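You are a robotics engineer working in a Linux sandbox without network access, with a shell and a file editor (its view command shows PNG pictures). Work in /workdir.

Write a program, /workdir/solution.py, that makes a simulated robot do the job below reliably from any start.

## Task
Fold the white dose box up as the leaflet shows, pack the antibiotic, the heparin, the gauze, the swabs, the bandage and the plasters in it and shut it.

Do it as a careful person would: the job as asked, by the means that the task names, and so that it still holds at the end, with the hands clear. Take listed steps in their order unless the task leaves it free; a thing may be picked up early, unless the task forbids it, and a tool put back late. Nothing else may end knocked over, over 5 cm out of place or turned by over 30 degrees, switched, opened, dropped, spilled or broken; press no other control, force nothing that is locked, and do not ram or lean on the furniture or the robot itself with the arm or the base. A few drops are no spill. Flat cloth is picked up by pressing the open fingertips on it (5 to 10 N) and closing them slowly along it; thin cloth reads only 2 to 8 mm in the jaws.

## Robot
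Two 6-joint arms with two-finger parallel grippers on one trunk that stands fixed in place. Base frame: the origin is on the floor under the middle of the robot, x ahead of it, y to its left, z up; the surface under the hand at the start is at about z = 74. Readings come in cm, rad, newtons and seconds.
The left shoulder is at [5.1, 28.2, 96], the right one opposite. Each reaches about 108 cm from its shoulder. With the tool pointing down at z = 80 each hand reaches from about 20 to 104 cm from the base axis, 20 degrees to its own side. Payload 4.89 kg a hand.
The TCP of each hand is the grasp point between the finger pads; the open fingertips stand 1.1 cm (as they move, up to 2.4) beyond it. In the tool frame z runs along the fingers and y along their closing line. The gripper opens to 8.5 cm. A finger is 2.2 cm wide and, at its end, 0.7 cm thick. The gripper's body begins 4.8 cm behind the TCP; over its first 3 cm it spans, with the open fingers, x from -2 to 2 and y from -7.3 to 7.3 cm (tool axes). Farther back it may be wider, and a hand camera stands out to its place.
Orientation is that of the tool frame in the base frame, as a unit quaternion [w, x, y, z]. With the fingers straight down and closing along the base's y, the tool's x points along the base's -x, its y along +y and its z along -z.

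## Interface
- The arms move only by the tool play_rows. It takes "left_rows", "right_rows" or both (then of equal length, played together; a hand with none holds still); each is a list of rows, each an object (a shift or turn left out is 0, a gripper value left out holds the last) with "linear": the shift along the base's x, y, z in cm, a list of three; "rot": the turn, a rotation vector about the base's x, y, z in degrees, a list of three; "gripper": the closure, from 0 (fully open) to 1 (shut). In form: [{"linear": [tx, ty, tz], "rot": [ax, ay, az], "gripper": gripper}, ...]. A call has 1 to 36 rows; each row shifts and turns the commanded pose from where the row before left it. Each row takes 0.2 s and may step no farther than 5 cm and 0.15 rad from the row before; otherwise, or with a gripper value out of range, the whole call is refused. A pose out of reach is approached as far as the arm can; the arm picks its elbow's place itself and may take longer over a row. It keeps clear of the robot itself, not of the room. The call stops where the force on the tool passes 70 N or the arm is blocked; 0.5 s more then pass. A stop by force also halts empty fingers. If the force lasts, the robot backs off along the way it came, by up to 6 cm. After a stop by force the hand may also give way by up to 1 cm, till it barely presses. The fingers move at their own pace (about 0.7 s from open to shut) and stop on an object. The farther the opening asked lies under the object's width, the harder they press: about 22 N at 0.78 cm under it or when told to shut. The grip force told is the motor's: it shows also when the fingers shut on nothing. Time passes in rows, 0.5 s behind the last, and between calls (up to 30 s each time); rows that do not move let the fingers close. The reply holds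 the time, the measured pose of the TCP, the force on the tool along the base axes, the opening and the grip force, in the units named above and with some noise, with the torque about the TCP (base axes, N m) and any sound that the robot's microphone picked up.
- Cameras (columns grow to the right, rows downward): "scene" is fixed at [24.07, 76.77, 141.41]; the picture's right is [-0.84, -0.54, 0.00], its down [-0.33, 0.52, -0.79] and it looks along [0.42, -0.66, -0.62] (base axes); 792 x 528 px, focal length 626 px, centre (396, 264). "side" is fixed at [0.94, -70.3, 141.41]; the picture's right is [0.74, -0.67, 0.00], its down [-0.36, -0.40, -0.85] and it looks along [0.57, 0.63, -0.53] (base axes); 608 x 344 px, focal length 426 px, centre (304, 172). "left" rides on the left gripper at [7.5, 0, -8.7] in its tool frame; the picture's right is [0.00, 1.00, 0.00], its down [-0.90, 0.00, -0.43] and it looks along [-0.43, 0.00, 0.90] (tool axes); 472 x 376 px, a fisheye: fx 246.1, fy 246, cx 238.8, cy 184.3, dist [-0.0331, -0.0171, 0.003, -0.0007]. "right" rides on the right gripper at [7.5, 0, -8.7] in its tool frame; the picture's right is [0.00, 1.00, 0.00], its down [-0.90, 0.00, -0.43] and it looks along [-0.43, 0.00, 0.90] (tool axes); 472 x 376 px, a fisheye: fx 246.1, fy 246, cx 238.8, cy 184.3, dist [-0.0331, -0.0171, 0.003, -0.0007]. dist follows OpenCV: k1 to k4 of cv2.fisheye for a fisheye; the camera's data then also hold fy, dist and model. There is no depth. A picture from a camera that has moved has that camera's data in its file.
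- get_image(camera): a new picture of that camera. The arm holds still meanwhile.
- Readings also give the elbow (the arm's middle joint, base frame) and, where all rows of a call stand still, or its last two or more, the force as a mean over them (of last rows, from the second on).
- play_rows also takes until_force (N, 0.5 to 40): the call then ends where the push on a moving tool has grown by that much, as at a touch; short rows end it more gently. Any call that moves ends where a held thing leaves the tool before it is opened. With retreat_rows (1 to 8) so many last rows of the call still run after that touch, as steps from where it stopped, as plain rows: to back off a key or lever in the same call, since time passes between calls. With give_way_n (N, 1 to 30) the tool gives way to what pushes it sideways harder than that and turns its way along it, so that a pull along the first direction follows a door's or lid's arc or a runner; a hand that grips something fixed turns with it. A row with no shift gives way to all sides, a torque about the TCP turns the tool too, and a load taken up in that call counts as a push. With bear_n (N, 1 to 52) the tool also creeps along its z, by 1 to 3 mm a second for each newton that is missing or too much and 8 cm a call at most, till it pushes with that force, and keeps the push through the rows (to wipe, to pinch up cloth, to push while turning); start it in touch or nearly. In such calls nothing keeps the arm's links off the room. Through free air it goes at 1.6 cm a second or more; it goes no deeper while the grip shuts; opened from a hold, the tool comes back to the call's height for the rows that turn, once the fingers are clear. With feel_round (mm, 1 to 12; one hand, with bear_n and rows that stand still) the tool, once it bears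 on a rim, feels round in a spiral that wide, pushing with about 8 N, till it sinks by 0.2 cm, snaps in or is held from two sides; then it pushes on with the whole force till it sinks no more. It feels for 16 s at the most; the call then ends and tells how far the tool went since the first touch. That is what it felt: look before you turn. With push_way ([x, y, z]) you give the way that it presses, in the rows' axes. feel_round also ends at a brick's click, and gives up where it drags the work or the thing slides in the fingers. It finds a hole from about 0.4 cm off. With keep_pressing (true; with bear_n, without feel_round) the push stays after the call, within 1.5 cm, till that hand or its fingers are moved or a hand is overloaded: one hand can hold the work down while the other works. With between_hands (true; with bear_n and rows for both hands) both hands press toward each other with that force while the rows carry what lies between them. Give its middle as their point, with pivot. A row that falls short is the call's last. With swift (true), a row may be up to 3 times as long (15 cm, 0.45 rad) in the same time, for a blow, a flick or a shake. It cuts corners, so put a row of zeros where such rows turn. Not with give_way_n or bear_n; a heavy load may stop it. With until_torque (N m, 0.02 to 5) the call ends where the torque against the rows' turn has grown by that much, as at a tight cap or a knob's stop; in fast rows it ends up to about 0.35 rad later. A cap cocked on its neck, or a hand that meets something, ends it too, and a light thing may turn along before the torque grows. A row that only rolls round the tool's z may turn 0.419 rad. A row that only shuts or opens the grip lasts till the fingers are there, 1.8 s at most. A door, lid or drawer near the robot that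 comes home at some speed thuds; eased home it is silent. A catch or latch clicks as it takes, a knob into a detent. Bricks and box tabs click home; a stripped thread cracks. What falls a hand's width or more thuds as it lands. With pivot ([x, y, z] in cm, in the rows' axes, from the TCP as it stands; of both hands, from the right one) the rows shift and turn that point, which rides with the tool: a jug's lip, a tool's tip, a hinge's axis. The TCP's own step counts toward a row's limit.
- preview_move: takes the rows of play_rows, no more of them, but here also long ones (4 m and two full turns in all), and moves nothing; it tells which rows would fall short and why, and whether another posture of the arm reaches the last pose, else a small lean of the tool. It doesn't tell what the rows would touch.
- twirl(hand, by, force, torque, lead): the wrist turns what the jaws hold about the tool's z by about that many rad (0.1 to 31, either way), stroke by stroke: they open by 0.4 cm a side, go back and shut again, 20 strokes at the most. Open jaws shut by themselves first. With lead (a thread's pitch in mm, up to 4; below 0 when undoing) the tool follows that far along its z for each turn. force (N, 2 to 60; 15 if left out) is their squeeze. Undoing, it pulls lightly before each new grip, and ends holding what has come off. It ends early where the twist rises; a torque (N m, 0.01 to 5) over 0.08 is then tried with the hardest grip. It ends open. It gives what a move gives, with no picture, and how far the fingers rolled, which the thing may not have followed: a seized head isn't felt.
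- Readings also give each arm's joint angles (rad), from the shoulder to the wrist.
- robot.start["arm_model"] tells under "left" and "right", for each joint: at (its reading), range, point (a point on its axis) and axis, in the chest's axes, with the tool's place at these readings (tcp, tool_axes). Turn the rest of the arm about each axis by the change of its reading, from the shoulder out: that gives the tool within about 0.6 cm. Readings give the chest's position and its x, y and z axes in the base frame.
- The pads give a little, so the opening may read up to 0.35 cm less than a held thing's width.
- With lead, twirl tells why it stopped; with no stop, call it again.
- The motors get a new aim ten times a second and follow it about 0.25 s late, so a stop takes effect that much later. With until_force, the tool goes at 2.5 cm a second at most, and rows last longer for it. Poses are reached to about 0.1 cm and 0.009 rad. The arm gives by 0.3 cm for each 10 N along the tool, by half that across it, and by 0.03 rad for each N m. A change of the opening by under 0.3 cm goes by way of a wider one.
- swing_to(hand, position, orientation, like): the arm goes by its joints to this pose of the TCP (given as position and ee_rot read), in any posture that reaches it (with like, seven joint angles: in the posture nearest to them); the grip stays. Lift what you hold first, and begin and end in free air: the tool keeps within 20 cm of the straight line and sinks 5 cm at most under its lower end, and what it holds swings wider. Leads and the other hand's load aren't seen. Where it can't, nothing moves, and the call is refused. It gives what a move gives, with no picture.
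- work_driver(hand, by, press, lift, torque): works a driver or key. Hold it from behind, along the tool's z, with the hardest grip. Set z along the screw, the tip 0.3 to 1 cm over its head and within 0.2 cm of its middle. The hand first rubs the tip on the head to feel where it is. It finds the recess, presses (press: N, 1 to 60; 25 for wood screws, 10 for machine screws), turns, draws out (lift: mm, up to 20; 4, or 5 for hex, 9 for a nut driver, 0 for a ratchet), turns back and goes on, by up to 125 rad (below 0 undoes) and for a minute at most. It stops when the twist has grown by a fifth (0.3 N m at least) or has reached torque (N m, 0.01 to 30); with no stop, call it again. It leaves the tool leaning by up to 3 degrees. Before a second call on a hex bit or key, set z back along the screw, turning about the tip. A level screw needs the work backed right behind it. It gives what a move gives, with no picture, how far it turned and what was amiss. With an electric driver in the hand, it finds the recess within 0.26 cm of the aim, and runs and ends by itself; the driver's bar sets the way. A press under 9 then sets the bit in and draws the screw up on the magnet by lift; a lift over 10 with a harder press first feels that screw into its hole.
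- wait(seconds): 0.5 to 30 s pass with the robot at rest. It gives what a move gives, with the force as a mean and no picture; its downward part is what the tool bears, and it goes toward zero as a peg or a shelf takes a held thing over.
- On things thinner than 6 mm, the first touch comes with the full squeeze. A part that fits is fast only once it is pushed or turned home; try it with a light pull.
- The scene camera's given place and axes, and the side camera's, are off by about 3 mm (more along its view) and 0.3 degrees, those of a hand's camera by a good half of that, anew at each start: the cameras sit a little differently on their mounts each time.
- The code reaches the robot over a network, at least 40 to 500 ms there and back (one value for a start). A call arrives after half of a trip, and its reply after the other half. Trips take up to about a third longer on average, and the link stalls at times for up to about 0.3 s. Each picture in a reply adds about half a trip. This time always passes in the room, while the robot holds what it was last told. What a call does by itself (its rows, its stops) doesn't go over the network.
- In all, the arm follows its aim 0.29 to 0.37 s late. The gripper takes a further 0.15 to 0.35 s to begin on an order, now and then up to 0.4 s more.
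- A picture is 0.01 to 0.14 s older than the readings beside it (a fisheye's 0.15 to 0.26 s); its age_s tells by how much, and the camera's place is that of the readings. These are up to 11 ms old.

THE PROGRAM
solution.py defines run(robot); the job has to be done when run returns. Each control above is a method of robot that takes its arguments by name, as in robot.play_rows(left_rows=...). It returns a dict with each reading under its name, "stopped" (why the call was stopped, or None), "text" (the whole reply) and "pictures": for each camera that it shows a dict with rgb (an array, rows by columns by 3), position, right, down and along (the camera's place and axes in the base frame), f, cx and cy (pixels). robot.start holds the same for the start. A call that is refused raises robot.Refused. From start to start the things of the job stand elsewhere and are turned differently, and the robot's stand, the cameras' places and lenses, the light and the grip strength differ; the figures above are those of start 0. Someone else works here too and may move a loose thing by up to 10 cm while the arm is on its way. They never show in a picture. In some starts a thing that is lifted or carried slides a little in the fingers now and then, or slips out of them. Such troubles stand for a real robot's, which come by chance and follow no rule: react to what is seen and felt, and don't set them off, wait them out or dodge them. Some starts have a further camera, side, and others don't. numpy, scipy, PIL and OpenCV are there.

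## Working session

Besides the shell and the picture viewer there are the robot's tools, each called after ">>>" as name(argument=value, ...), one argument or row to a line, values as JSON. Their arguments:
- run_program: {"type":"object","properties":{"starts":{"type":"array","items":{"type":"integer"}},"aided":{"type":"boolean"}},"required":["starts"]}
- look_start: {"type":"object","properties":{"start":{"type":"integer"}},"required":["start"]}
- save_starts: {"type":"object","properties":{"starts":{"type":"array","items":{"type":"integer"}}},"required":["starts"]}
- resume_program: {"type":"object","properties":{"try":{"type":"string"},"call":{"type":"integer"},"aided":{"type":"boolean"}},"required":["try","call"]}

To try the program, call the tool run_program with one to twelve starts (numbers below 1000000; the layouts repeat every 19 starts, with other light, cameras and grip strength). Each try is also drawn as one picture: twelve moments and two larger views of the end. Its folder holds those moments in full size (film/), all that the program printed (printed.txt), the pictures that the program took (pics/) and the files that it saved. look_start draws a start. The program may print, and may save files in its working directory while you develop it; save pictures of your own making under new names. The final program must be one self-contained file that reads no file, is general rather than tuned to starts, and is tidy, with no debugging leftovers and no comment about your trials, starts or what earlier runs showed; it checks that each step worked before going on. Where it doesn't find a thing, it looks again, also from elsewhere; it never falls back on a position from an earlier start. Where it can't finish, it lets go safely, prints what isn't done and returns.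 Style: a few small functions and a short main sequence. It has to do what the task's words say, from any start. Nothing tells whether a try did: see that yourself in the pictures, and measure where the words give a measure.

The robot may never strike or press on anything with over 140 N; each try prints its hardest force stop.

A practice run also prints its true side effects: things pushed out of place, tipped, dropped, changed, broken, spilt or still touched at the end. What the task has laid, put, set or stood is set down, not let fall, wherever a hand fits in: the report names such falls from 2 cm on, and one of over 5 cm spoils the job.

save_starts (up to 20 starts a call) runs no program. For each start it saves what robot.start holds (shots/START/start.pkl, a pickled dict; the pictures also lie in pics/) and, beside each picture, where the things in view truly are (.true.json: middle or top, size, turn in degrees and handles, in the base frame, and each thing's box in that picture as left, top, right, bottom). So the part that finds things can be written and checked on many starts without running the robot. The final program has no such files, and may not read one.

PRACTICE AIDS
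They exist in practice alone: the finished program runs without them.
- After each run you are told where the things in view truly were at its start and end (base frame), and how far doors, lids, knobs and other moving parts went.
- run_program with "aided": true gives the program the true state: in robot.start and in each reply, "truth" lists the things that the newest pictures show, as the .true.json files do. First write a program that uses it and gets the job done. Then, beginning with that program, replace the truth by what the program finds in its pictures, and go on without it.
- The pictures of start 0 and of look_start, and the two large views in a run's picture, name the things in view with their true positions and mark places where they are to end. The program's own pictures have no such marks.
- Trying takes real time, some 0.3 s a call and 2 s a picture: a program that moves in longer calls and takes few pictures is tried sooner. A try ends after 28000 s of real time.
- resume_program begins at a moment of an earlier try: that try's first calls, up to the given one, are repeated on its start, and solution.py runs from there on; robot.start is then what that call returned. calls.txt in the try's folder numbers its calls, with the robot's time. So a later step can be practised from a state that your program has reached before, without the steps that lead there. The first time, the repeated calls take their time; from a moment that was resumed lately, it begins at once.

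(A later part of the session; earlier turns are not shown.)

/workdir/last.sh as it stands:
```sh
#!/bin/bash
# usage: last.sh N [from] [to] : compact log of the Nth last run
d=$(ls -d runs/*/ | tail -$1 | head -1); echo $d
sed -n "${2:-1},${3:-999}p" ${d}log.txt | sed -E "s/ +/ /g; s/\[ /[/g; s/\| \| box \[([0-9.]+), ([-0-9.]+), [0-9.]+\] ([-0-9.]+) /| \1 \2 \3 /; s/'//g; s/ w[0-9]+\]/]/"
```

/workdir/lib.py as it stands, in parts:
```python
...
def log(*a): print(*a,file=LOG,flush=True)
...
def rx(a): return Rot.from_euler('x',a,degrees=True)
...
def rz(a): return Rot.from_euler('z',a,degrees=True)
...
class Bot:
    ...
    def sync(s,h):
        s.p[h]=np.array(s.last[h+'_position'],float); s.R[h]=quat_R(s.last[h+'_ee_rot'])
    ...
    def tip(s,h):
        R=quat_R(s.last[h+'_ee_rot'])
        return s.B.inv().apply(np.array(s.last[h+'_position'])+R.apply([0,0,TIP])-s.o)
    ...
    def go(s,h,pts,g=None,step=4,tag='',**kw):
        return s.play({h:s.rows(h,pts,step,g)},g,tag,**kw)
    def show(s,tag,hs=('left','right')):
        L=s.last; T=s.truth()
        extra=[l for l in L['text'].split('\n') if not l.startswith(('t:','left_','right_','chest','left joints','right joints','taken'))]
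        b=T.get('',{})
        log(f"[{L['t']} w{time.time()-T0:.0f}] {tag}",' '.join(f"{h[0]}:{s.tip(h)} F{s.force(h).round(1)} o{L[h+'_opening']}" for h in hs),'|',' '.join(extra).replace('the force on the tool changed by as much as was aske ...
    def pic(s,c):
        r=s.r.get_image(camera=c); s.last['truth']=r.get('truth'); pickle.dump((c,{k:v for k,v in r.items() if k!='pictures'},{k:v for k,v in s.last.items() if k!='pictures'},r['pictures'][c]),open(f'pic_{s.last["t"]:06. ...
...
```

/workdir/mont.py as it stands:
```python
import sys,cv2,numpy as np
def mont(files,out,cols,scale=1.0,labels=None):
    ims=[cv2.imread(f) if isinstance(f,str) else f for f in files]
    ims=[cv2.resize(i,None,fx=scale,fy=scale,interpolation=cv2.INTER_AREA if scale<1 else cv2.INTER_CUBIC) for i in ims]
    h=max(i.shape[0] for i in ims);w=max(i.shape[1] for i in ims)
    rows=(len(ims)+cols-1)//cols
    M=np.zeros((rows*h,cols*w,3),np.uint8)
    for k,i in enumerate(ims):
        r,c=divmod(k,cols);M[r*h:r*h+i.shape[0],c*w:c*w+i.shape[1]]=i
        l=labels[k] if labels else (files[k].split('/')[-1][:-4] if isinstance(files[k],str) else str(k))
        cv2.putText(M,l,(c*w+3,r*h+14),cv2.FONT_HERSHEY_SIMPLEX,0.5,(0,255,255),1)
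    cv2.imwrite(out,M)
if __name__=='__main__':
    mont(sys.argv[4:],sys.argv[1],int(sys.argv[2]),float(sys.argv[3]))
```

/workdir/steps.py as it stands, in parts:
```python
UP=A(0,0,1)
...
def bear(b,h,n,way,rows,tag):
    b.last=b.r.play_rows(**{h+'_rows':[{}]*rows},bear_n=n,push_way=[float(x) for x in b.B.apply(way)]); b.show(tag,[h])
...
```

```bash
cd /workdir && cat lib.py && cat steps.py && cat exp.py
```

```text
import numpy as np, cv2, pickle, time
T0=time.time()
LOG=open('log.txt','w')
def log(*a): print(*a,file=LOG,flush=True)
from scipy.spatial.transform import Rotation as Rot, Slerp
def quat_R(q): return Rot.from_quat([q[1],q[2],q[3],q[0]])
DOWN=Rot.from_quat([0,1,0,0])
def rx(a): return Rot.from_euler('x',a,degrees=True)
def ry(a): return Rot.from_euler('y',a,degrees=True)
def rz(a): return Rot.from_euler('z',a,degrees=True)
A=lambda *a: np.array(a,float)
np.set_printoptions(precision=2,suppress=True,linewidth=200)
TIP=2.4
WATCH=['wall','front ear','side']
class Bot:
    def __init__(s,robot):
        s.r=robot; s.last=robot.start; s.p={}; s.R={}; s.parts={}
        for h in('left','right'): s.sync(h)
        s.frame()
    def sync(s,h):
        s.p[h]=np.array(s.last[h+'_position'],float); s.R[h]=quat_R(s.last[h+'_ee_rot'])
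    def truth(s): return {t['name'].replace('white dose box','').strip():t for t in s.last['truth']}
    def frame(s):
        T=s.truth()
        if '' not in T: return
        b=T['']; s.o=A(b['centre'][0],b['centre'][1],74); yaw=b['yaw']-180
        s.B=rz(yaw); num=0;den=30.
        for k,m in(('inner wall',(0,15.65)),('wall top',(0,14.95)),('lid flap',(0,-33.25)),('lid',(0,-14.95)),('front wall',(0,9.65)),('back wall',(0,-9.65)),('left side',(11.15,0)),('right side',(-11.15,0))):
            if k in T:
                q=s.B.inv().apply(np.array(T[k]['pivot'])-s.o)
                if m[0]==0: num+=-q[0]*q[1]; den+=q[1]**2
                else: num+=q[0]*q[1]; den+=q[0]**2
        s.B=rz(yaw+np.clip(np.degrees(num/den),-.5,.5))
    def tip(s,h):
        R=quat_R(s.last[h+'_ee_rot'])
        return s.B.inv().apply(np.array(s.last[h+'_position'])+R.apply([0,0,TIP])-s.o)
    def force(s,h): return s.B.inv().apply(s.last[h+'_force'])
    def rows(s,h,pts,step,g):
        rows=[];p,R=s.p[h],s.R[h]
        for q,Q in pts:
            Q=s.B*Q*DOWN; q=s.o+s.B.apply(q)
            t0=p+R.apply([0,0,TIP]); rv=(Q*R.inv()).as_rotvec()
            n=int(max(1,np.ceil(np.linalg.norm(q-t0)/step),np.ceil(np.linalg.norm(rv)/0.14)))
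            for k in range(1,n+1):
                Rk=Rot.from_rotvec(rv*k/n)*R; pk=t0+(q-t0)*k/n-Rk.apply([0,0,TIP])
                rows.append((pk,Rk))
            p,R=rows[-1]
        return rows
    def play(s,P,g=None,tag='',**kw):
        n=max(len(v) for v in P.values())
        for a in range(0,n,36):
            args={}
            for h,v in P.items():
                rr=[]
                for k in range(a,min(n,a+36)):
                    p,R=v[min(k,len(v)-1)]
                    row={'linear':[float(x) for x in p-s.p[h]],'rot':[float(x) for x in (R*s.R[h].inv()).as_rotvec(degrees=True)]}
                    if g is not None: row['gripper']=float(g[min(k,len(g)-1)]) if hasattr(g,'__len__') else g
                    rr.append(row); s.p[h],s.R[h]=p,R
                args[h+'_rows']=rr
            s.last=s.r.play_rows(**args,**kw)
            if s.last['stopped'] or 'bear_n' in kw or 'out of reach' in s.last['text']:
                for h in P: s.sync(h)
                break
        s.show(tag,list(P))
        return s.last
    def go(s,h,pts,g=None,step=4,tag='',**kw):
        return s.play({h:s.rows(h,pts,step,g)},g,tag,**kw)
    def show(s,tag,hs=('left','right')):
        L=s.last; T=s.truth()
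        extra=[l for l in L['text'].split('\n') if not l.startswith(('t:','left_','right_','chest','left joints','right joints','taken'))]
        b=T.get('',{})
        log(f"[{L['t']} w{time.time()-T0:.0f}] {tag}",' '.join(f"{h[0]}:{s.tip(h)} F{s.force(h).round(1)} o{L[h+'_opening']}" for h in hs),'|',' '.join(extra).replace('the force on the tool changed by as much as was asked; the commanded pose now lies on the row','F').replace("'s line, as far along as the tool got",'')[:160],'| box',b.get('centre'),b.get('yaw'),b.get('tilt'),{''.join(w[0] for w in k.split())if len(k.split())>1 else k:t['now'] for k,t in T.items() if 'now' in t and abs(t['now'])>0.5 and any(w in k for w in WATCH)})
    def pic(s,c):
        r=s.r.get_image(camera=c); s.last['truth']=r.get('truth'); pickle.dump((c,{k:v for k,v in r.items() if k!='pictures'},{k:v for k,v in s.last.items() if k!='pictures'},r['pictures'][c]),open(f'pic_{s.last["t"]:06.1f}_{c}.pkl','wb')); return r['pictures'][c]
    def wait(s,t,tag='wait'):
        s.last=s.r.wait(seconds=t); s.show(tag)
    def press(s,h,n,rows=4,tag='press',**kw):
        s.last=s.r.play_rows(**{h+'_rows':[{}]*rows},bear_n=n,keep_pressing=True,**kw); s.sync(h); s.show(tag)
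UP=A(0,0,1)
def G(o): return float(np.clip(1-o/8.5,0,1))
def pin(b,h,u,v,lean=35,n=40):
    R=rx(-lean if h=='left' else lean)
    b.go(h,[(A(u,v,12),R),(A(u,v,0.9),R)],g=1,tag='to pin')
    b.press(h,n,8,push_way=[0,0,-1])
def unpin(b,h,z=14):
    R=b.B.inv()*b.R[h]*DOWN.inv()
    b.go(h,[(b.tip(h)+A(0,0,2.5),R),(b.tip(h)+A(0,0,z),R)],tag='unpin'); b.sync(h)
U,V=A(1,0,0),A(0,1,0)
def cs(a): return np.cos(np.radians(a)),np.sin(np.radians(a))
def touch(p,n,R):
    """tip pose whose leading corner lies on p of a face with normal n"""
    x,y=R.apply(U),R.apply(V)
    return (p+1.1*np.clip(n@x/0.3,-1,1)*x+0.7*np.clip(n@y/0.3,-1,1)*y,R)
def on(hinge,e0,e1,r,a,R):
    c,s=cs(a); n=e0*s-e1*c
    return touch(hinge+r*(e0*c+e1*s)+0.15*n,n,R)
def bear(b,h,n,way,rows,tag):
    b.last=b.r.play_rows(**{h+'_rows':[{}]*rows},bear_n=n,push_way=[float(x) for x in b.B.apply(way)]); b.show(tag,[h])
def pry(b,h,edge,out,R,path,rock,N,high=(8,2)):
    """friction lift; path: (inward, up) offsets of the edge"""
    k=np.cross(rock,out)[2]
    def pose(p,rho=6,psi=3):
        Q=rz(psi*k)*Rot.from_rotvec(np.cross(rock,UP)*rho,degrees=True)
        return (p+Q.apply(out*1.1+rock*0.7),Q*R)
    p0=edge+out*0.7
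    b.go(h,[pose(p0+UP*z) for z in (*high,0.4)],g=1,tag='beside')
    bear(b,h,5,-UP,5,'down'); bear(b,h,N,-out,9,'edge')
    P=[p0+UP*(0.4+q[1])-out*q[0] for q in path]
    P=[pose(p) for p in P[:3]]+[pose(P[2],-28),pose(P[2],-28,-3)]+[pose(p,-28,-3) for p in P[3:]]
    b.go(h,P,tag='pry'); b.sync(h)
    b.p[h]=b.p[h]-np.array(b.last[h+'_force'])*0.02
    return b.force(h)@out>1.5
def side(b,h,sg,v,most=148,hold=5,N=16):
    R=rx(-28 if h=='left' else 28); out=A(sg,0,0); hinge=A(sg*11.15,v,0.15)
    path=[(5.35*(1-cs(a)[0]),5.35*cs(a)[1]+e) for a,e in [(3,.2),(6,.2),(9,.2)]+[(a,.5) for a in np.arange(13,46,4)]]
    for k in range(4):
        if pry(b,h,A(sg*16.5,v,0),out,rz(0),path,V if h=='left' else -V,N+2*k): break
        log('LOST'); b.go(h,[(b.tip(h)+UP*3+out,R)]); b.sync(h); b.frame()
    else: raise Exception
    P=[(hinge+out*(5.35*cs(a)[0]+1.1)+UP*z,R) for a,z in((62,3.7),(72,3.8),(81,3.9),(90,4))]
    P+=[on(hinge,out,UP,4,a,R) for a in np.linspace(100,most,9)]
    b.go(h,P,step=1.5,tag='over'); b.wait(hold)
    b.go(h,P[:3:-3]+[(hinge+out*3+UP*4.,R),(hinge+out*3+UP*9,R)],tag='released'); b.sync(h)
def ear(b,h,su,sv,lean=15,gap=1.9):
    R=rx(-lean if h=='left' else lean)*rz(-90 if h=='left' else 90); o=5.0; H=A(su*11.15,sv*9.35,0)
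    at=lambda a:(H+A(su*(-4*cs(a)[1]+o/2+0.35),sv*4*cs(a)[0],np.interp(a,(-45,100),(2.0,3.0))),R)
    end=H+A(su*(0.15-gap/2),-sv*3.8,3)
    p=at(135)[0]; n=6
    b.go(h,[(at(-45)[0]+UP*8,R),at(-45)]+[at(a) for a in np.linspace(-45,135,14)],g=G(o),tag='sweep')
    b.go(h,[(p+(end-p)*k/n,R) for k in range(1,n+1)]+[(end,R)]*5,g=[G(o+(gap-o)*k/n) for k in range(1,n+1)],tag='pinch')
    b.go(h,[(end+UP*4,R),(end+UP*8,R)],step=2,tag='off')
def chain(fw,wt,iw,L):
    """point L along the inner wall from its hinge"""
    return A(0,9.65,0.15)+sum(l*A(0,*cs(a)) for l,a in((5.3,fw),(0.7,fw+wt),(L,fw+wt+iw)))
def blend(keys,n):
    keys=np.array(keys,float); t=np.linspace(0,len(keys)-1,n)
    return np.stack([np.interp(t,np.arange(len(keys)),k) for k in keys.T],1)
def front(b,u=0):
    R=rz(-90)
    path=[(5.3*(1-cs(a)[0]),5.3*cs(a)[1]+e) for a,e in [(3,.2),(6,.2),(9,.2)]+[(a,.5) for a in np.arange(13,54,4)]]
    for k in range(3):
        if pry(b,'left',A(u,20.85,0),V,R,path,-U,16+k): break
        log('LOST'); b.go('left',[(b.tip('left')+UP*2+V*3,R)]); b.sync('left'); b.frame()
    else: raise Exception
    b.go('left',[(A(u,22,4),R),(A(u,22.5,1.5),R)],step=1.5,tag='let go'); b.sync('left')
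def at(f,w,i,L,lam,u=0):
    t=f+w+i
    R=rx(lam)*rz(-90);n=A(0,cs(t)[1],-cs(t)[0]); p=chain(f,w,i,L)+U*u-0.05*n
    x=R.apply(-U)
    return (p+1.1*x*np.clip(n@x/0.15,-1,1),R)
def curl(b,u=0):
    def edge(f,w,i,lam,ov):
        R=rx(lam)*rz(-90)
        return (chain(f,w,i,5.2)+U*u+R.apply([-(0.9+0.15*cs(f+w+i-lam)[1]),0,-ov]),R)
    p,R=edge(0,3,22,10,1.2)
    b.go('left',[(p+V*1.2,R)]+[edge(*k) for k in blend([(0,3,22,10,1.2),(0,12,45,20,1.3),(0,15,75,32,1.8)],7)],step=1.5,tag='curl')
    b.go('left',[edge(*k) for k in blend([(0,15,75,32,1.8),(0,17,103,34,2.4)],4)]+[edge(0,17,103,34,2.4)]*4,step=1.5,tag='curl')
def raise_front(b,u=0):
    h='left'; R=rx(-20)*rz(-90)
    def held(f,i,L=2.0): return (chain(f,5,i,L)+U*u,rx(f+5+i-90))
    def apex(f,ov):
        return (A(u,9.65,0.15)+5.95*A(0,*cs(f))+rx(-20).apply(A(0,1.25,-ov)),R)
    b.go(h,[(A(u,18.5,4),rx(15)*rz(-90)),(A(u,20.5,5),rz(-90)),(A(u,20,8),rx(-10)*rz(-60))],step=2,tag='back off'); b.sync(h)
    b.go(h,[held(0,57,8),held(0,57)],g=G(3.5),step=2,tag='straddle')
    b.go(h,[held(0,57)]*3,g=1,tag='grip')
    b.go(h,[held(f,57-f*0.2) for f in(7,14,21,28,35,42,49,55,55)],step=2,tag='lift')
    assert b.truth()['front wall']['now']>25
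    b.go(h,[held(f,55) for f in(45,37,30)],step=2,tag='lower')
    b.go(h,[held(30,55)]*4+[held(30,55,7)],g=G(3.5),step=2,tag='let go'); b.sync(h)
    b.go(h,[(A(u,20,10),R),(A(u,17.5,1.5),R)],g=1,step=2,tag='behind')
    b.go(h,[apex(30,1.0),apex(40,1.0),apex(50,1.0)],step=1,tag='apex50')
    b.go(h,[apex(60,1.0),apex(70,1.0),apex(80,0.8),apex(88,0.6),apex(88,0.6)],step=1,tag='apex88')
    assert b.truth()['front wall']['now']>75
def roll(b,u=0):
    h='left'
    b.go(h,[at(*k) for k in[(88,8,55,0,-20),(88,8,57,0.6,-10),(88,8,58,1.4,0),(88,9,60,2.6,5),(88,10,64,4.1,10)]],step=1,tag='out')
    for keys in [[(88,12,75,4.1,10),(88,13,85,4.1,10)],[(89,16,92,3.6,10),(89,22,98,3.2,10)],[(89,30,100,3.3,10),(89,38,102,3.7,12),(89,46,104,4.1,14)],[(89,55,105,4.2,14)],[(89,63,107,4.2,14)]]:
        r=b.go(h,[at(*k) for k in keys],tag='down %s'%(keys[-1],),until_force=25)
        if r['stopped'] or np.linalg.norm(b.force(h))>35: return
    p,R=at(89,63,107,4.2,14)
    for k in (0.4,0.8,1.1,1.4):
        r=b.go(h,[(p+V*k+UP*k*0.2,R)]*2,tag='push',until_force=15)
        if r['stopped'] or 'click' in r['text'] or np.linalg.norm(b.force(h))>20: break
    b.pic('right')
    b.go(h,[(p-V*1.5,R)],tag='back')
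    b.go(h,[(p-V*1.5+UP*10,rz(-90))],tag='up')
def run(robot):
    b=Bot(robot); h='left'
    for n,rows in((10,12),(16,12),(24,12),(32,10)):
        bear(b,h,n,A(0,0.3,-0.95),rows,'bear%d'%n)
        if b.truth()['wall top']['now']>45: break
    else: return
    b.sync(h); b.p[h]=b.p[h]-np.array(b.last['left_force'])*0.02
    for keys in [[(89,50,100,4.1,14)],[(89,60,102,4.2,14)],[(89,70,102,4.2,14)]]:
        r=b.go(h,[at(*k) for k in keys],tag='down %s'%(keys[-1],),until_force=25)
        if r['stopped']: break
    for n in(10,16,22):
        bear(b,h,n,V,6,'push%d'%n)
    b.pic('right')
    b.sync(h); p=b.tip(h)
    b.go(h,[(p-V*2,rx(14)*rz(-90)),(p-V*2+UP*10,rz(-90))],tag='up')
```

>>> resume_program(
  try="031_start6",
  call=44,
  aided=true,
)

```text
start 6: the program ran to its end; ended at 134 s after 4 calls; force stops 0; side effects: dose box is still touched; dose box inner is still touched; picture: runs/032_start6/film.png
truly, at the start (base frame, cm): white dose box middle [66.0, 8.3, 74.1], turned -169.0 degrees; antibiotic middle [78.4, 40.9, 75.1], turned 67.0 degrees; white dose box inside top [66.1, 8.1, 74.3], turned -169.0 degrees; heparin middle [85.5, 51.2, 75.0], turned -3.0 degrees; gauze middle [62.2, 40.7, 75.0], turned 143.0 degrees; swabs middle [57.5, -30.9, 75.1], turned -11.0 degrees; bandage middle [86.9, -30.9, 75.2], turned 95.0 degrees; plasters middle [64.2, -43.0, 74.9], turned -99.0 degrees; white dose box lid middle [70.7, -15.4, 74.1], turned to 0.0 degrees (shut 90.0, open 0.0); white dose box right lid wing middle [58.2, -18.2, 74.1], turned to 0.0 degrees (shut 90.0, open 0.0); white dose box lid flap middle [72.9, -26.6, 74.1], turned to 0.0 degrees (shut 90.0, open 0.0); white dose box back wall middle [68.4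, -3.8, 74.1], turned to -0.0 degrees (shut 90.0, open 0.0); white dose box right back ear middle [54.8, -6.4, 74.1], turned to 0.0 degrees (shut 90.0, open 0.0); white dose box right front ear middle [50.1, 17.6, 74.1], turned to -0.0 degrees (shut 90.0, open 0.0); white dose box inner wall middle [62.5, 26.2, 74.1], turned to -0.0 degrees (shut 90.0, open 0.0); white dose box wall top middle [63.1, 23.3, 74.1], turned to -0.0 degrees (shut 90.0, open 0.0)
truly, at the end (base frame, cm): white dose box middle [66.9, 8.3, 74.1], turned -169.0 degrees; antibiotic middle [78.4, 40.9, 75.1], turned 67.0 degrees; white dose box inside top [66.9, 8.1, 74.3], turned -169.0 degrees; heparin middle [85.5, 51.2, 75.0], turned -3.0 degrees; gauze middle [62.2, 40.7, 75.0], turned 143.0 degrees; swabs middle [57.5, -30.9, 75.1], turned -11.0 degrees; bandage middle [86.9, -30.9, 75.2], turned 95.0 degrees; plasters middle [64.2, -43.0, 74.9], turned -99.0 degrees; white dose box inner wall middle [65.3, 16.6, 77.4], turned to 120.6 degrees (shut 90.0, open 0.0); white dose box front wall middle [65.1, 17.8, 76.8], turned to 90.0 degrees (shut 90.0, open 0.0); white dose box wall top middle [65.1, 17.5, 79.7], turned to 43.5 degrees (shut 90.0, open 0.0); white dose box back wall middle [69.2, -3.8, 74.2], turned to 0.4 degrees (shut 90.0, open 0.0); white dose box right front ear middle [56.9, 15.9, 76.9], turned to 89.6 degrees (shut 90.0, open 0.0); white dose box left front ear middle [73.3, 19.0, 76.9], turned to 89.6 degrees (shut 90.0, open 0.0); white dose box right back ear middle [58.1, -5.9, 76.8], turned to -0.6 degrees (shut 90.0, open 0.0); white dose box right side middle [55.8, 6.1, 76.8], turned to 87.2 degrees (shut 90.0, open 0.0)
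truly, parts that move: white dose box lid turns from 90 (shut) to 0 (open) degrees: 0 at the start, 0 to 0 on the way, 0 at the end; white dose box right lid wing turns from 90 (shut) to 0 (open) degrees: 0 at the start, 0 to 0 on the way, 0 at the end; white dose box lid flap turns from 90 (shut) to 0 (open) degrees: 0 at the start, 0 to 0 on the way, 0 at the end; white dose box back wall turns from 90 (shut) to 0 (open) degrees: -0 at the start, -0 to 0.5 on the way, 0.4 at the end; white dose box right back ear turns from 90 (shut) to 0 (open) degrees: 0 at the start, -0.6 to 0 on the way, -0.6 at the end; white dose box right front ear turns from 90 (shut) to 0 (open) degrees: -0 at the start, -0 to 90.2 on the way, 89.6 at the end; white dose box inner wall turns from 90 (shut) to 0 (open) degrees: -0 at the start, -0 to 120.6 on the way, 120.6 at the end; white dose box wall top turns from 90 (shut) to 0 (open) degrees: -0 at the start, -0 to 44.1 on the way, 43.5 at the end
```

```bash
cd /workdir && ./last.sh 1 | cut -c1-260
```

```text
runs/032_start6/
[125.1] bear10 l:[0.08 5.66 4.22] F[-1.8 -0.9 7. ] o0.0 | 66.9 8.3 -169.0 0 {iw: 107.7, wt: 16.3, fw: 89.6, lfe: 89.8, rfe: 89.9, rs: 82.6}
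[128.1] bear16 l:[0.1 5.88 3.35] F[1.7 -3.1 10.9] o0.0 | 66.9 8.3 -169.0 0 {iw: 114.5, wt: 23.3, fw: 89.4, lfe: 89.5, rfe: 89.5, ls: 84.5}
[131.2] bear24 l:[0.11 6.43 1.05] F[1.7 -6.2 5.6] o0.0 | 66.9 8.3 -169.0 0 {iw: 118.0, fw: 89.7, wt: 44.1, lfe: 89.6, rfe: 89.6, ls: 86.7}
[133.8] bear32 l:[0.03 6.68 0.39] F[-8.4 -8. 30.2] o0.0 | 66.9 8.3 -169.0 0 {iw: 120.6, fw: 90.0, wt: 43.5, rfe: 89.6, lfe: 89.6, rs: 87.2}
```

View /workdir/runs/032_start6/film.png

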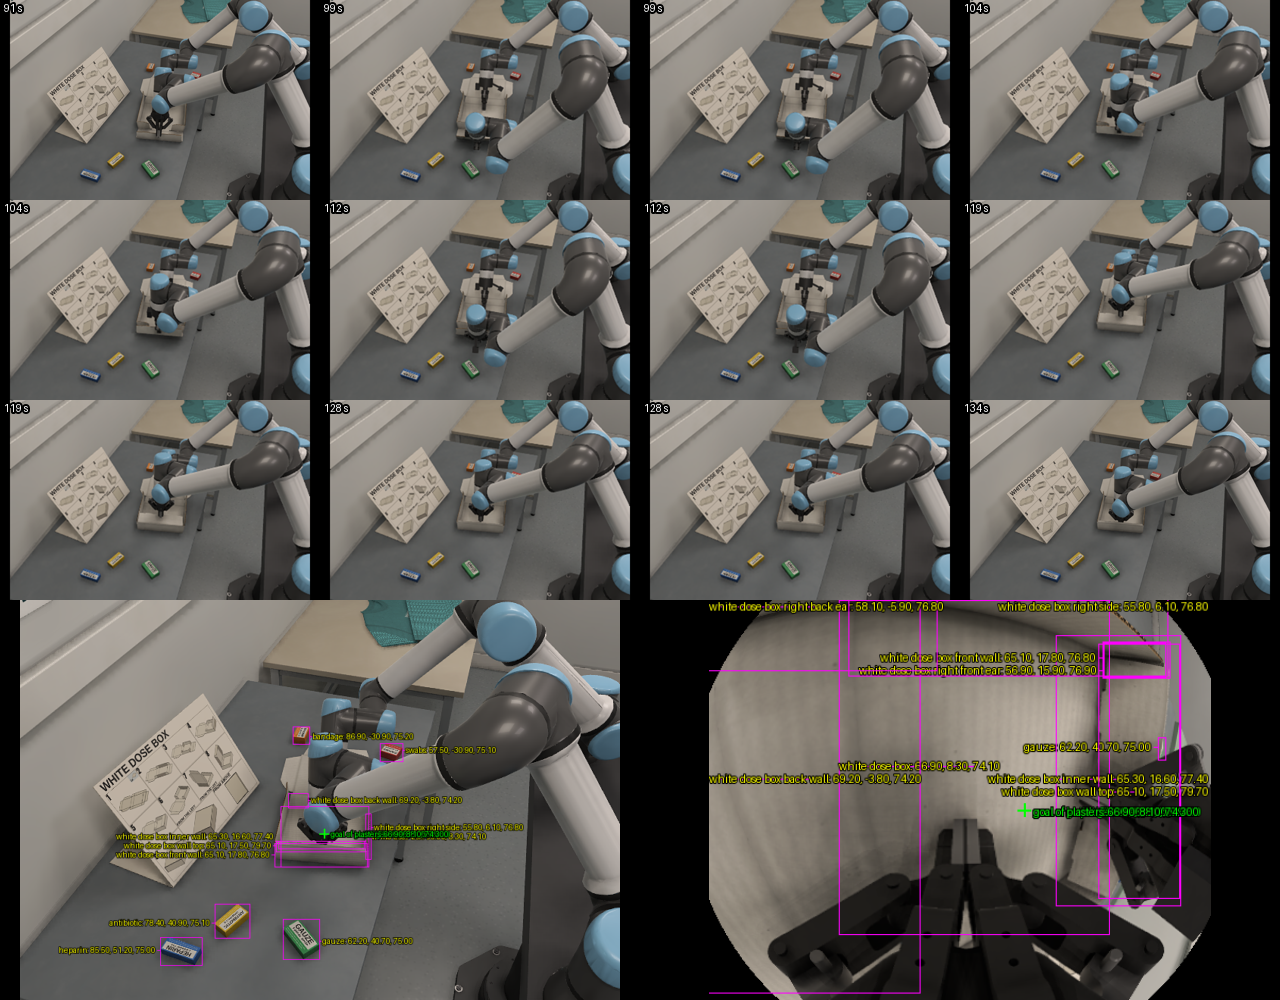

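```bash
cd /workdir && tail -6 runs/032_start6/calls.txt | cut -c1-150 && cat > exp.py <<'E'
def run(robot):
    b=Bot(robot); h='left'
    R=rx(14)*rz(-90)
    p=b.tip(h); log(p)
    for n in(6,10,15,20,26):
        bear(b,h,n,V,6,'push%d'%n)
        log(b.last['text'][-300:])
        if 'click' in b.last['text']: break
    b.pic('right')
    b.sync(h); p=b.tip(h)
    b.go(h,[(p-V*2,rx(14)*rz(-90)),(p-V*2+UP*10,rz(-90))],tag='up')
    b.pic('right')
E
cat lib.py steps.py exp.py > solution.py
```

```text
43 120.6 s play_rows
44 122.0 s play_rows
45 125.1 s play_rows
46 128.1 s play_rows
47 131.2 s play_rows
48 133.8 s play_rows
```

>>> resume_program(
  try="032_start6",
  call=47,
  aided=true,
)

```text
start 6: the program ran to its end; ended at 143 s after 8 calls; force stops 0; side effects: dose box is still touched; picture: runs/033_start6/film.png
truly, at the start (base frame, cm): white dose box middle [66.0, 8.3, 74.1], turned -169.0 degrees; antibiotic middle [78.4, 40.9, 75.1], turned 67.0 degrees; white dose box inside top [66.1, 8.1, 74.3], turned -169.0 degrees; heparin middle [85.5, 51.2, 75.0], turned -3.0 degrees; gauze middle [62.2, 40.7, 75.0], turned 143.0 degrees; swabs middle [57.5, -30.9, 75.1], turned -11.0 degrees; bandage middle [86.9, -30.9, 75.2], turned 95.0 degrees; plasters middle [64.2, -43.0, 74.9], turned -99.0 degrees; white dose box lid middle [70.7, -15.4, 74.1], turned to 0.0 degrees (shut 90.0, open 0.0); white dose box right lid wing middle [58.2, -18.2, 74.1], turned to 0.0 degrees (shut 90.0, open 0.0); white dose box lid flap middle [72.9, -26.6, 74.1], turned to 0.0 degrees (shut 90.0, open 0.0); white dose box back wall middle [68.4, -3.8, 74.1], turned to -0.0 degrees (shut 90.0, open 0.0); white dose box right back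 ear middle [54.8, -6.4, 74.1], turned to 0.0 degrees (shut 90.0, open 0.0); white dose box right front ear middle [50.1, 17.6, 74.1], turned to -0.0 degrees (shut 90.0, open 0.0); white dose box inner wall middle [62.5, 26.2, 74.1], turned to -0.0 degrees (shut 90.0, open 0.0); white dose box wall top middle [63.1, 23.3, 74.1], turned to -0.0 degrees (shut 90.0, open 0.0)
truly, at the end (base frame, cm): white dose box middle [66.8, 8.7, 74.1], turned -169.0 degrees; antibiotic middle [78.4, 40.9, 75.1], turned 67.0 degrees; white dose box inside top [66.8, 8.6, 74.3], turned -169.0 degrees; heparin middle [85.5, 51.2, 75.0], turned -3.0 degrees; gauze middle [62.2, 40.7, 75.0], turned 143.0 degrees; bandage middle [86.9, -30.9, 75.2], turned 95.0 degrees; plasters middle [64.2, -43.0, 74.9], turned -99.0 degrees; white dose box back wall middle [69.2, -3.3, 74.2], turned to 0.5 degrees (shut 90.0, open 0.0); white dose box inner wall middle [64.7, 19.2, 80.1], turned to 72.9 degrees (shut 90.0, open 0.0); white dose box wall top middle [64.2, 21.4, 78.7], turned to 30.9 degrees (shut 90.0, open 0.0); white dose box front wall middle [64.6, 19.8, 76.3], turned to 52.1 degrees (shut 90.0, open 0.0); white dose box right back ear middle [57.8, -5.5, 76.8], turned to -0.6 degrees (shut 90.0, open 0.0); white dose box right side middle [55.4, 6.5, 76.8], turned to 81.3 degrees (shut 90.0, open 0.0); white dose box left side middle [78.0, 11.0, 76.8], turned to 84.1 degrees (shut 90.0, open 0.0); white dose box left front ear middle [73.3, 19.7, 77.1], turned to 87.1 degrees (shut 90.0, open 0.0); white dose box left back ear middle [80.8, -0.9, 76.7], turned to -8.4 degrees (shut 90.0, open 0.0)
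truly, parts that move: white dose box lid turns from 90 (shut) to 0 (open) degrees: 0 at the start, 0 to 0 on the way, 0 at the end; white dose box right lid wing turns from 90 (shut) to 0 (open) degrees: 0 at the start, 0 to 0 on the way, 0 at the end; white dose box lid flap turns from 90 (shut) to 0 (open) degrees: 0 at the start, 0 to 0 on the way, 0 at the end; white dose box back wall turns from 90 (shut) to 0 (open) degrees: -0 at the start, -0 to 0.5 on the way, 0.5 at the end; white dose box right back ear turns from 90 (shut) to 0 (open) degrees: 0 at the start, -0.6 to 0 on the way, -0.6 at the end; white dose box right front ear turns from 90 (shut) to 0 (open) degrees: -0 at the start, -0 to 90.2 on the way, 90 at the end; white dose box inner wall turns from 90 (shut) to 0 (open) degrees: -0 at the start, -0 to 123.6 on the way, 72.9 at the end; white dose box wall top turns from 90 (shut) to 0 (open) degrees: -0 at the start, -0 to 58.1 on the way, 30.9 at the end
```

```bash
cd /workdir && ./last.sh 1 | cut -c1-260 | grep '^\[' ; ls runs/033_start6/pics; python -c "
from mont import mont
import glob
f=sorted(glob.glob('runs/033_start6/pics/*right.png'))[-2:]
mont(f,'v/a.png',2,1.5)"
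```

```text
[0.09 6.41 1.05]
[133.0] push6 l:[-0.02 6.71 0.67] F[2.2 -4.2 -0.7] o0.0 | 66.9 8.3 -169.0 0 {iw: 121.3, fw: 90.2, wt: 44.3, rfe: 89.7, lfe: 89.7, rs: 87.2, ls: 87.2}
[134.8] push10 l:[-0.01 7.07 0.55] F[1.4 -6.5 -3.6] o0.0 | 66.9 8.3 -169.0 0 {iw: 123.6, fw: 90.5, wt: 46.2, rfe: 89.9, lfe: 89.9, rs: 87.4, ls: 87.4}
[136.7] push15 l:[-0.02 7.68 0.5 ] F[0.3 -8.7 -5.8] o0.0 | 66.9 8.3 -169.0 0 {iw: 123.1, fw: 90.6, wt: 54.1, rfe: 90.0, lfe: 90.0, rs: 87.7, ls: 87.7}
[138.5] push20 l:[-0.1 8.05 0.45] F[-0.2 -19.1 -6.7] o0.0 | 66.8 8.5 -169.0 0 {iw: 121.7, fw: 90.6, wt: 57.7, rfe: 90.0, lfe: 90.0, rs: 87.8, ls: 87.8}
[140.3] push26 l:[-0.07 8.3 0.47] F[0.4 -24. -8.8] o0.0 | 66.8 8.7 -169.0 0 {iw: 121.3, fw: 90.6, wt: 58.1, rfe: 90.0, lfe: 90.0, rs: 87.9, ls: 87.9}
[142.7] up l:[0.02 7.09 10.65] F[0.2 -0. -0.4] o0.0 | 66.8 8.7 -169.0 0 {iw: 72.9, wt: 30.9, fw: 52.1, rs: 81.3, ls: 84.1, lfe: 87.1}
076_right.json
076_right.png
078_right.json
078_right.png
```

View /workdir/v/a.png

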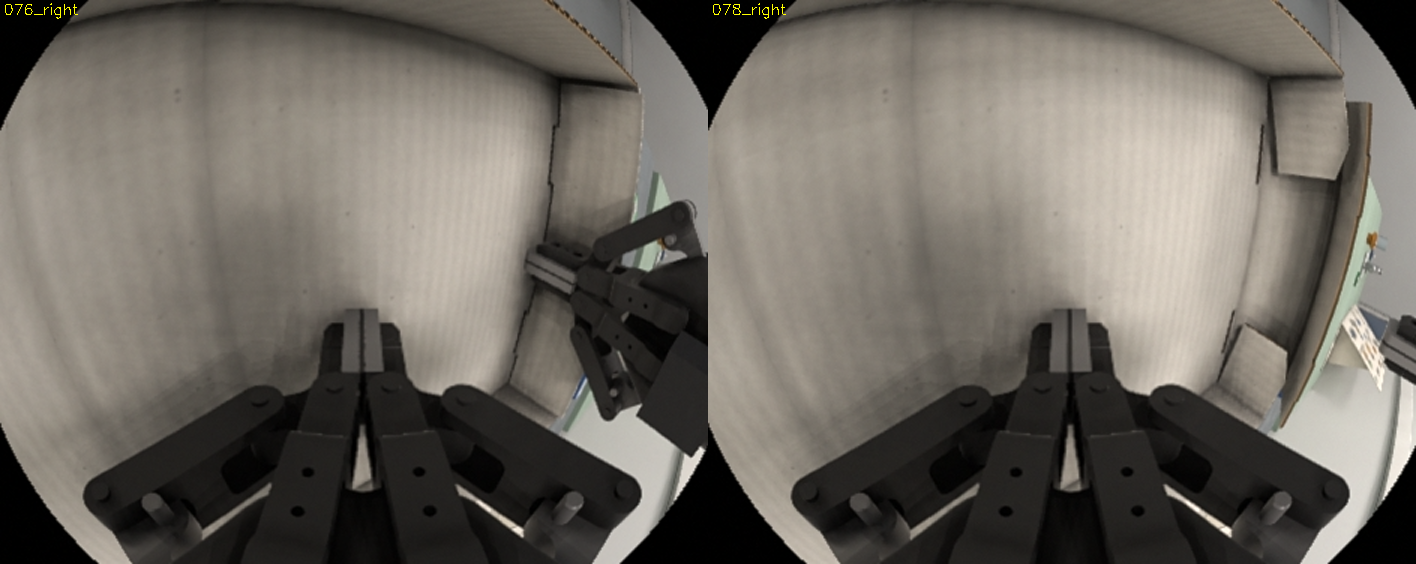

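```bash
cd /workdir
cat > exp.py <<'E'
def bearmove(b,h,n,way,d,rows,tag,still=0):
    d=b.B.apply(d)/rows
    b.last=b.r.play_rows(**{h+'_rows':[{'linear':[float(x) for x in d]}]*rows+[{}]*still},bear_n=n,push_way=[float(x) for x in b.B.apply(way)]); b.show(tag,[h])
def run(robot):
    b=Bot(robot); h='left'
    bearmove(b,h,12,V,UP*1.6,10,'up12')
    bearmove(b,h,18,V,UP*0.3,6,'up18')
    for k in range(3):
        bearmove(b,h,20,V,-UP*0.7,4,'down20')
        if 'click' in b.last['text']: log(b.last['text'][-300:])
    b.pic('right')
    b.sync(h); p=b.tip(h)
    b.go(h,[(p-V*2,rx(14)*rz(-90)),(p-V*2+UP*10,rz(-90))],tag='up')
    b.pic('right')
E
cat lib.py steps.py exp.py > solution.py
```

```text
(no output)
```

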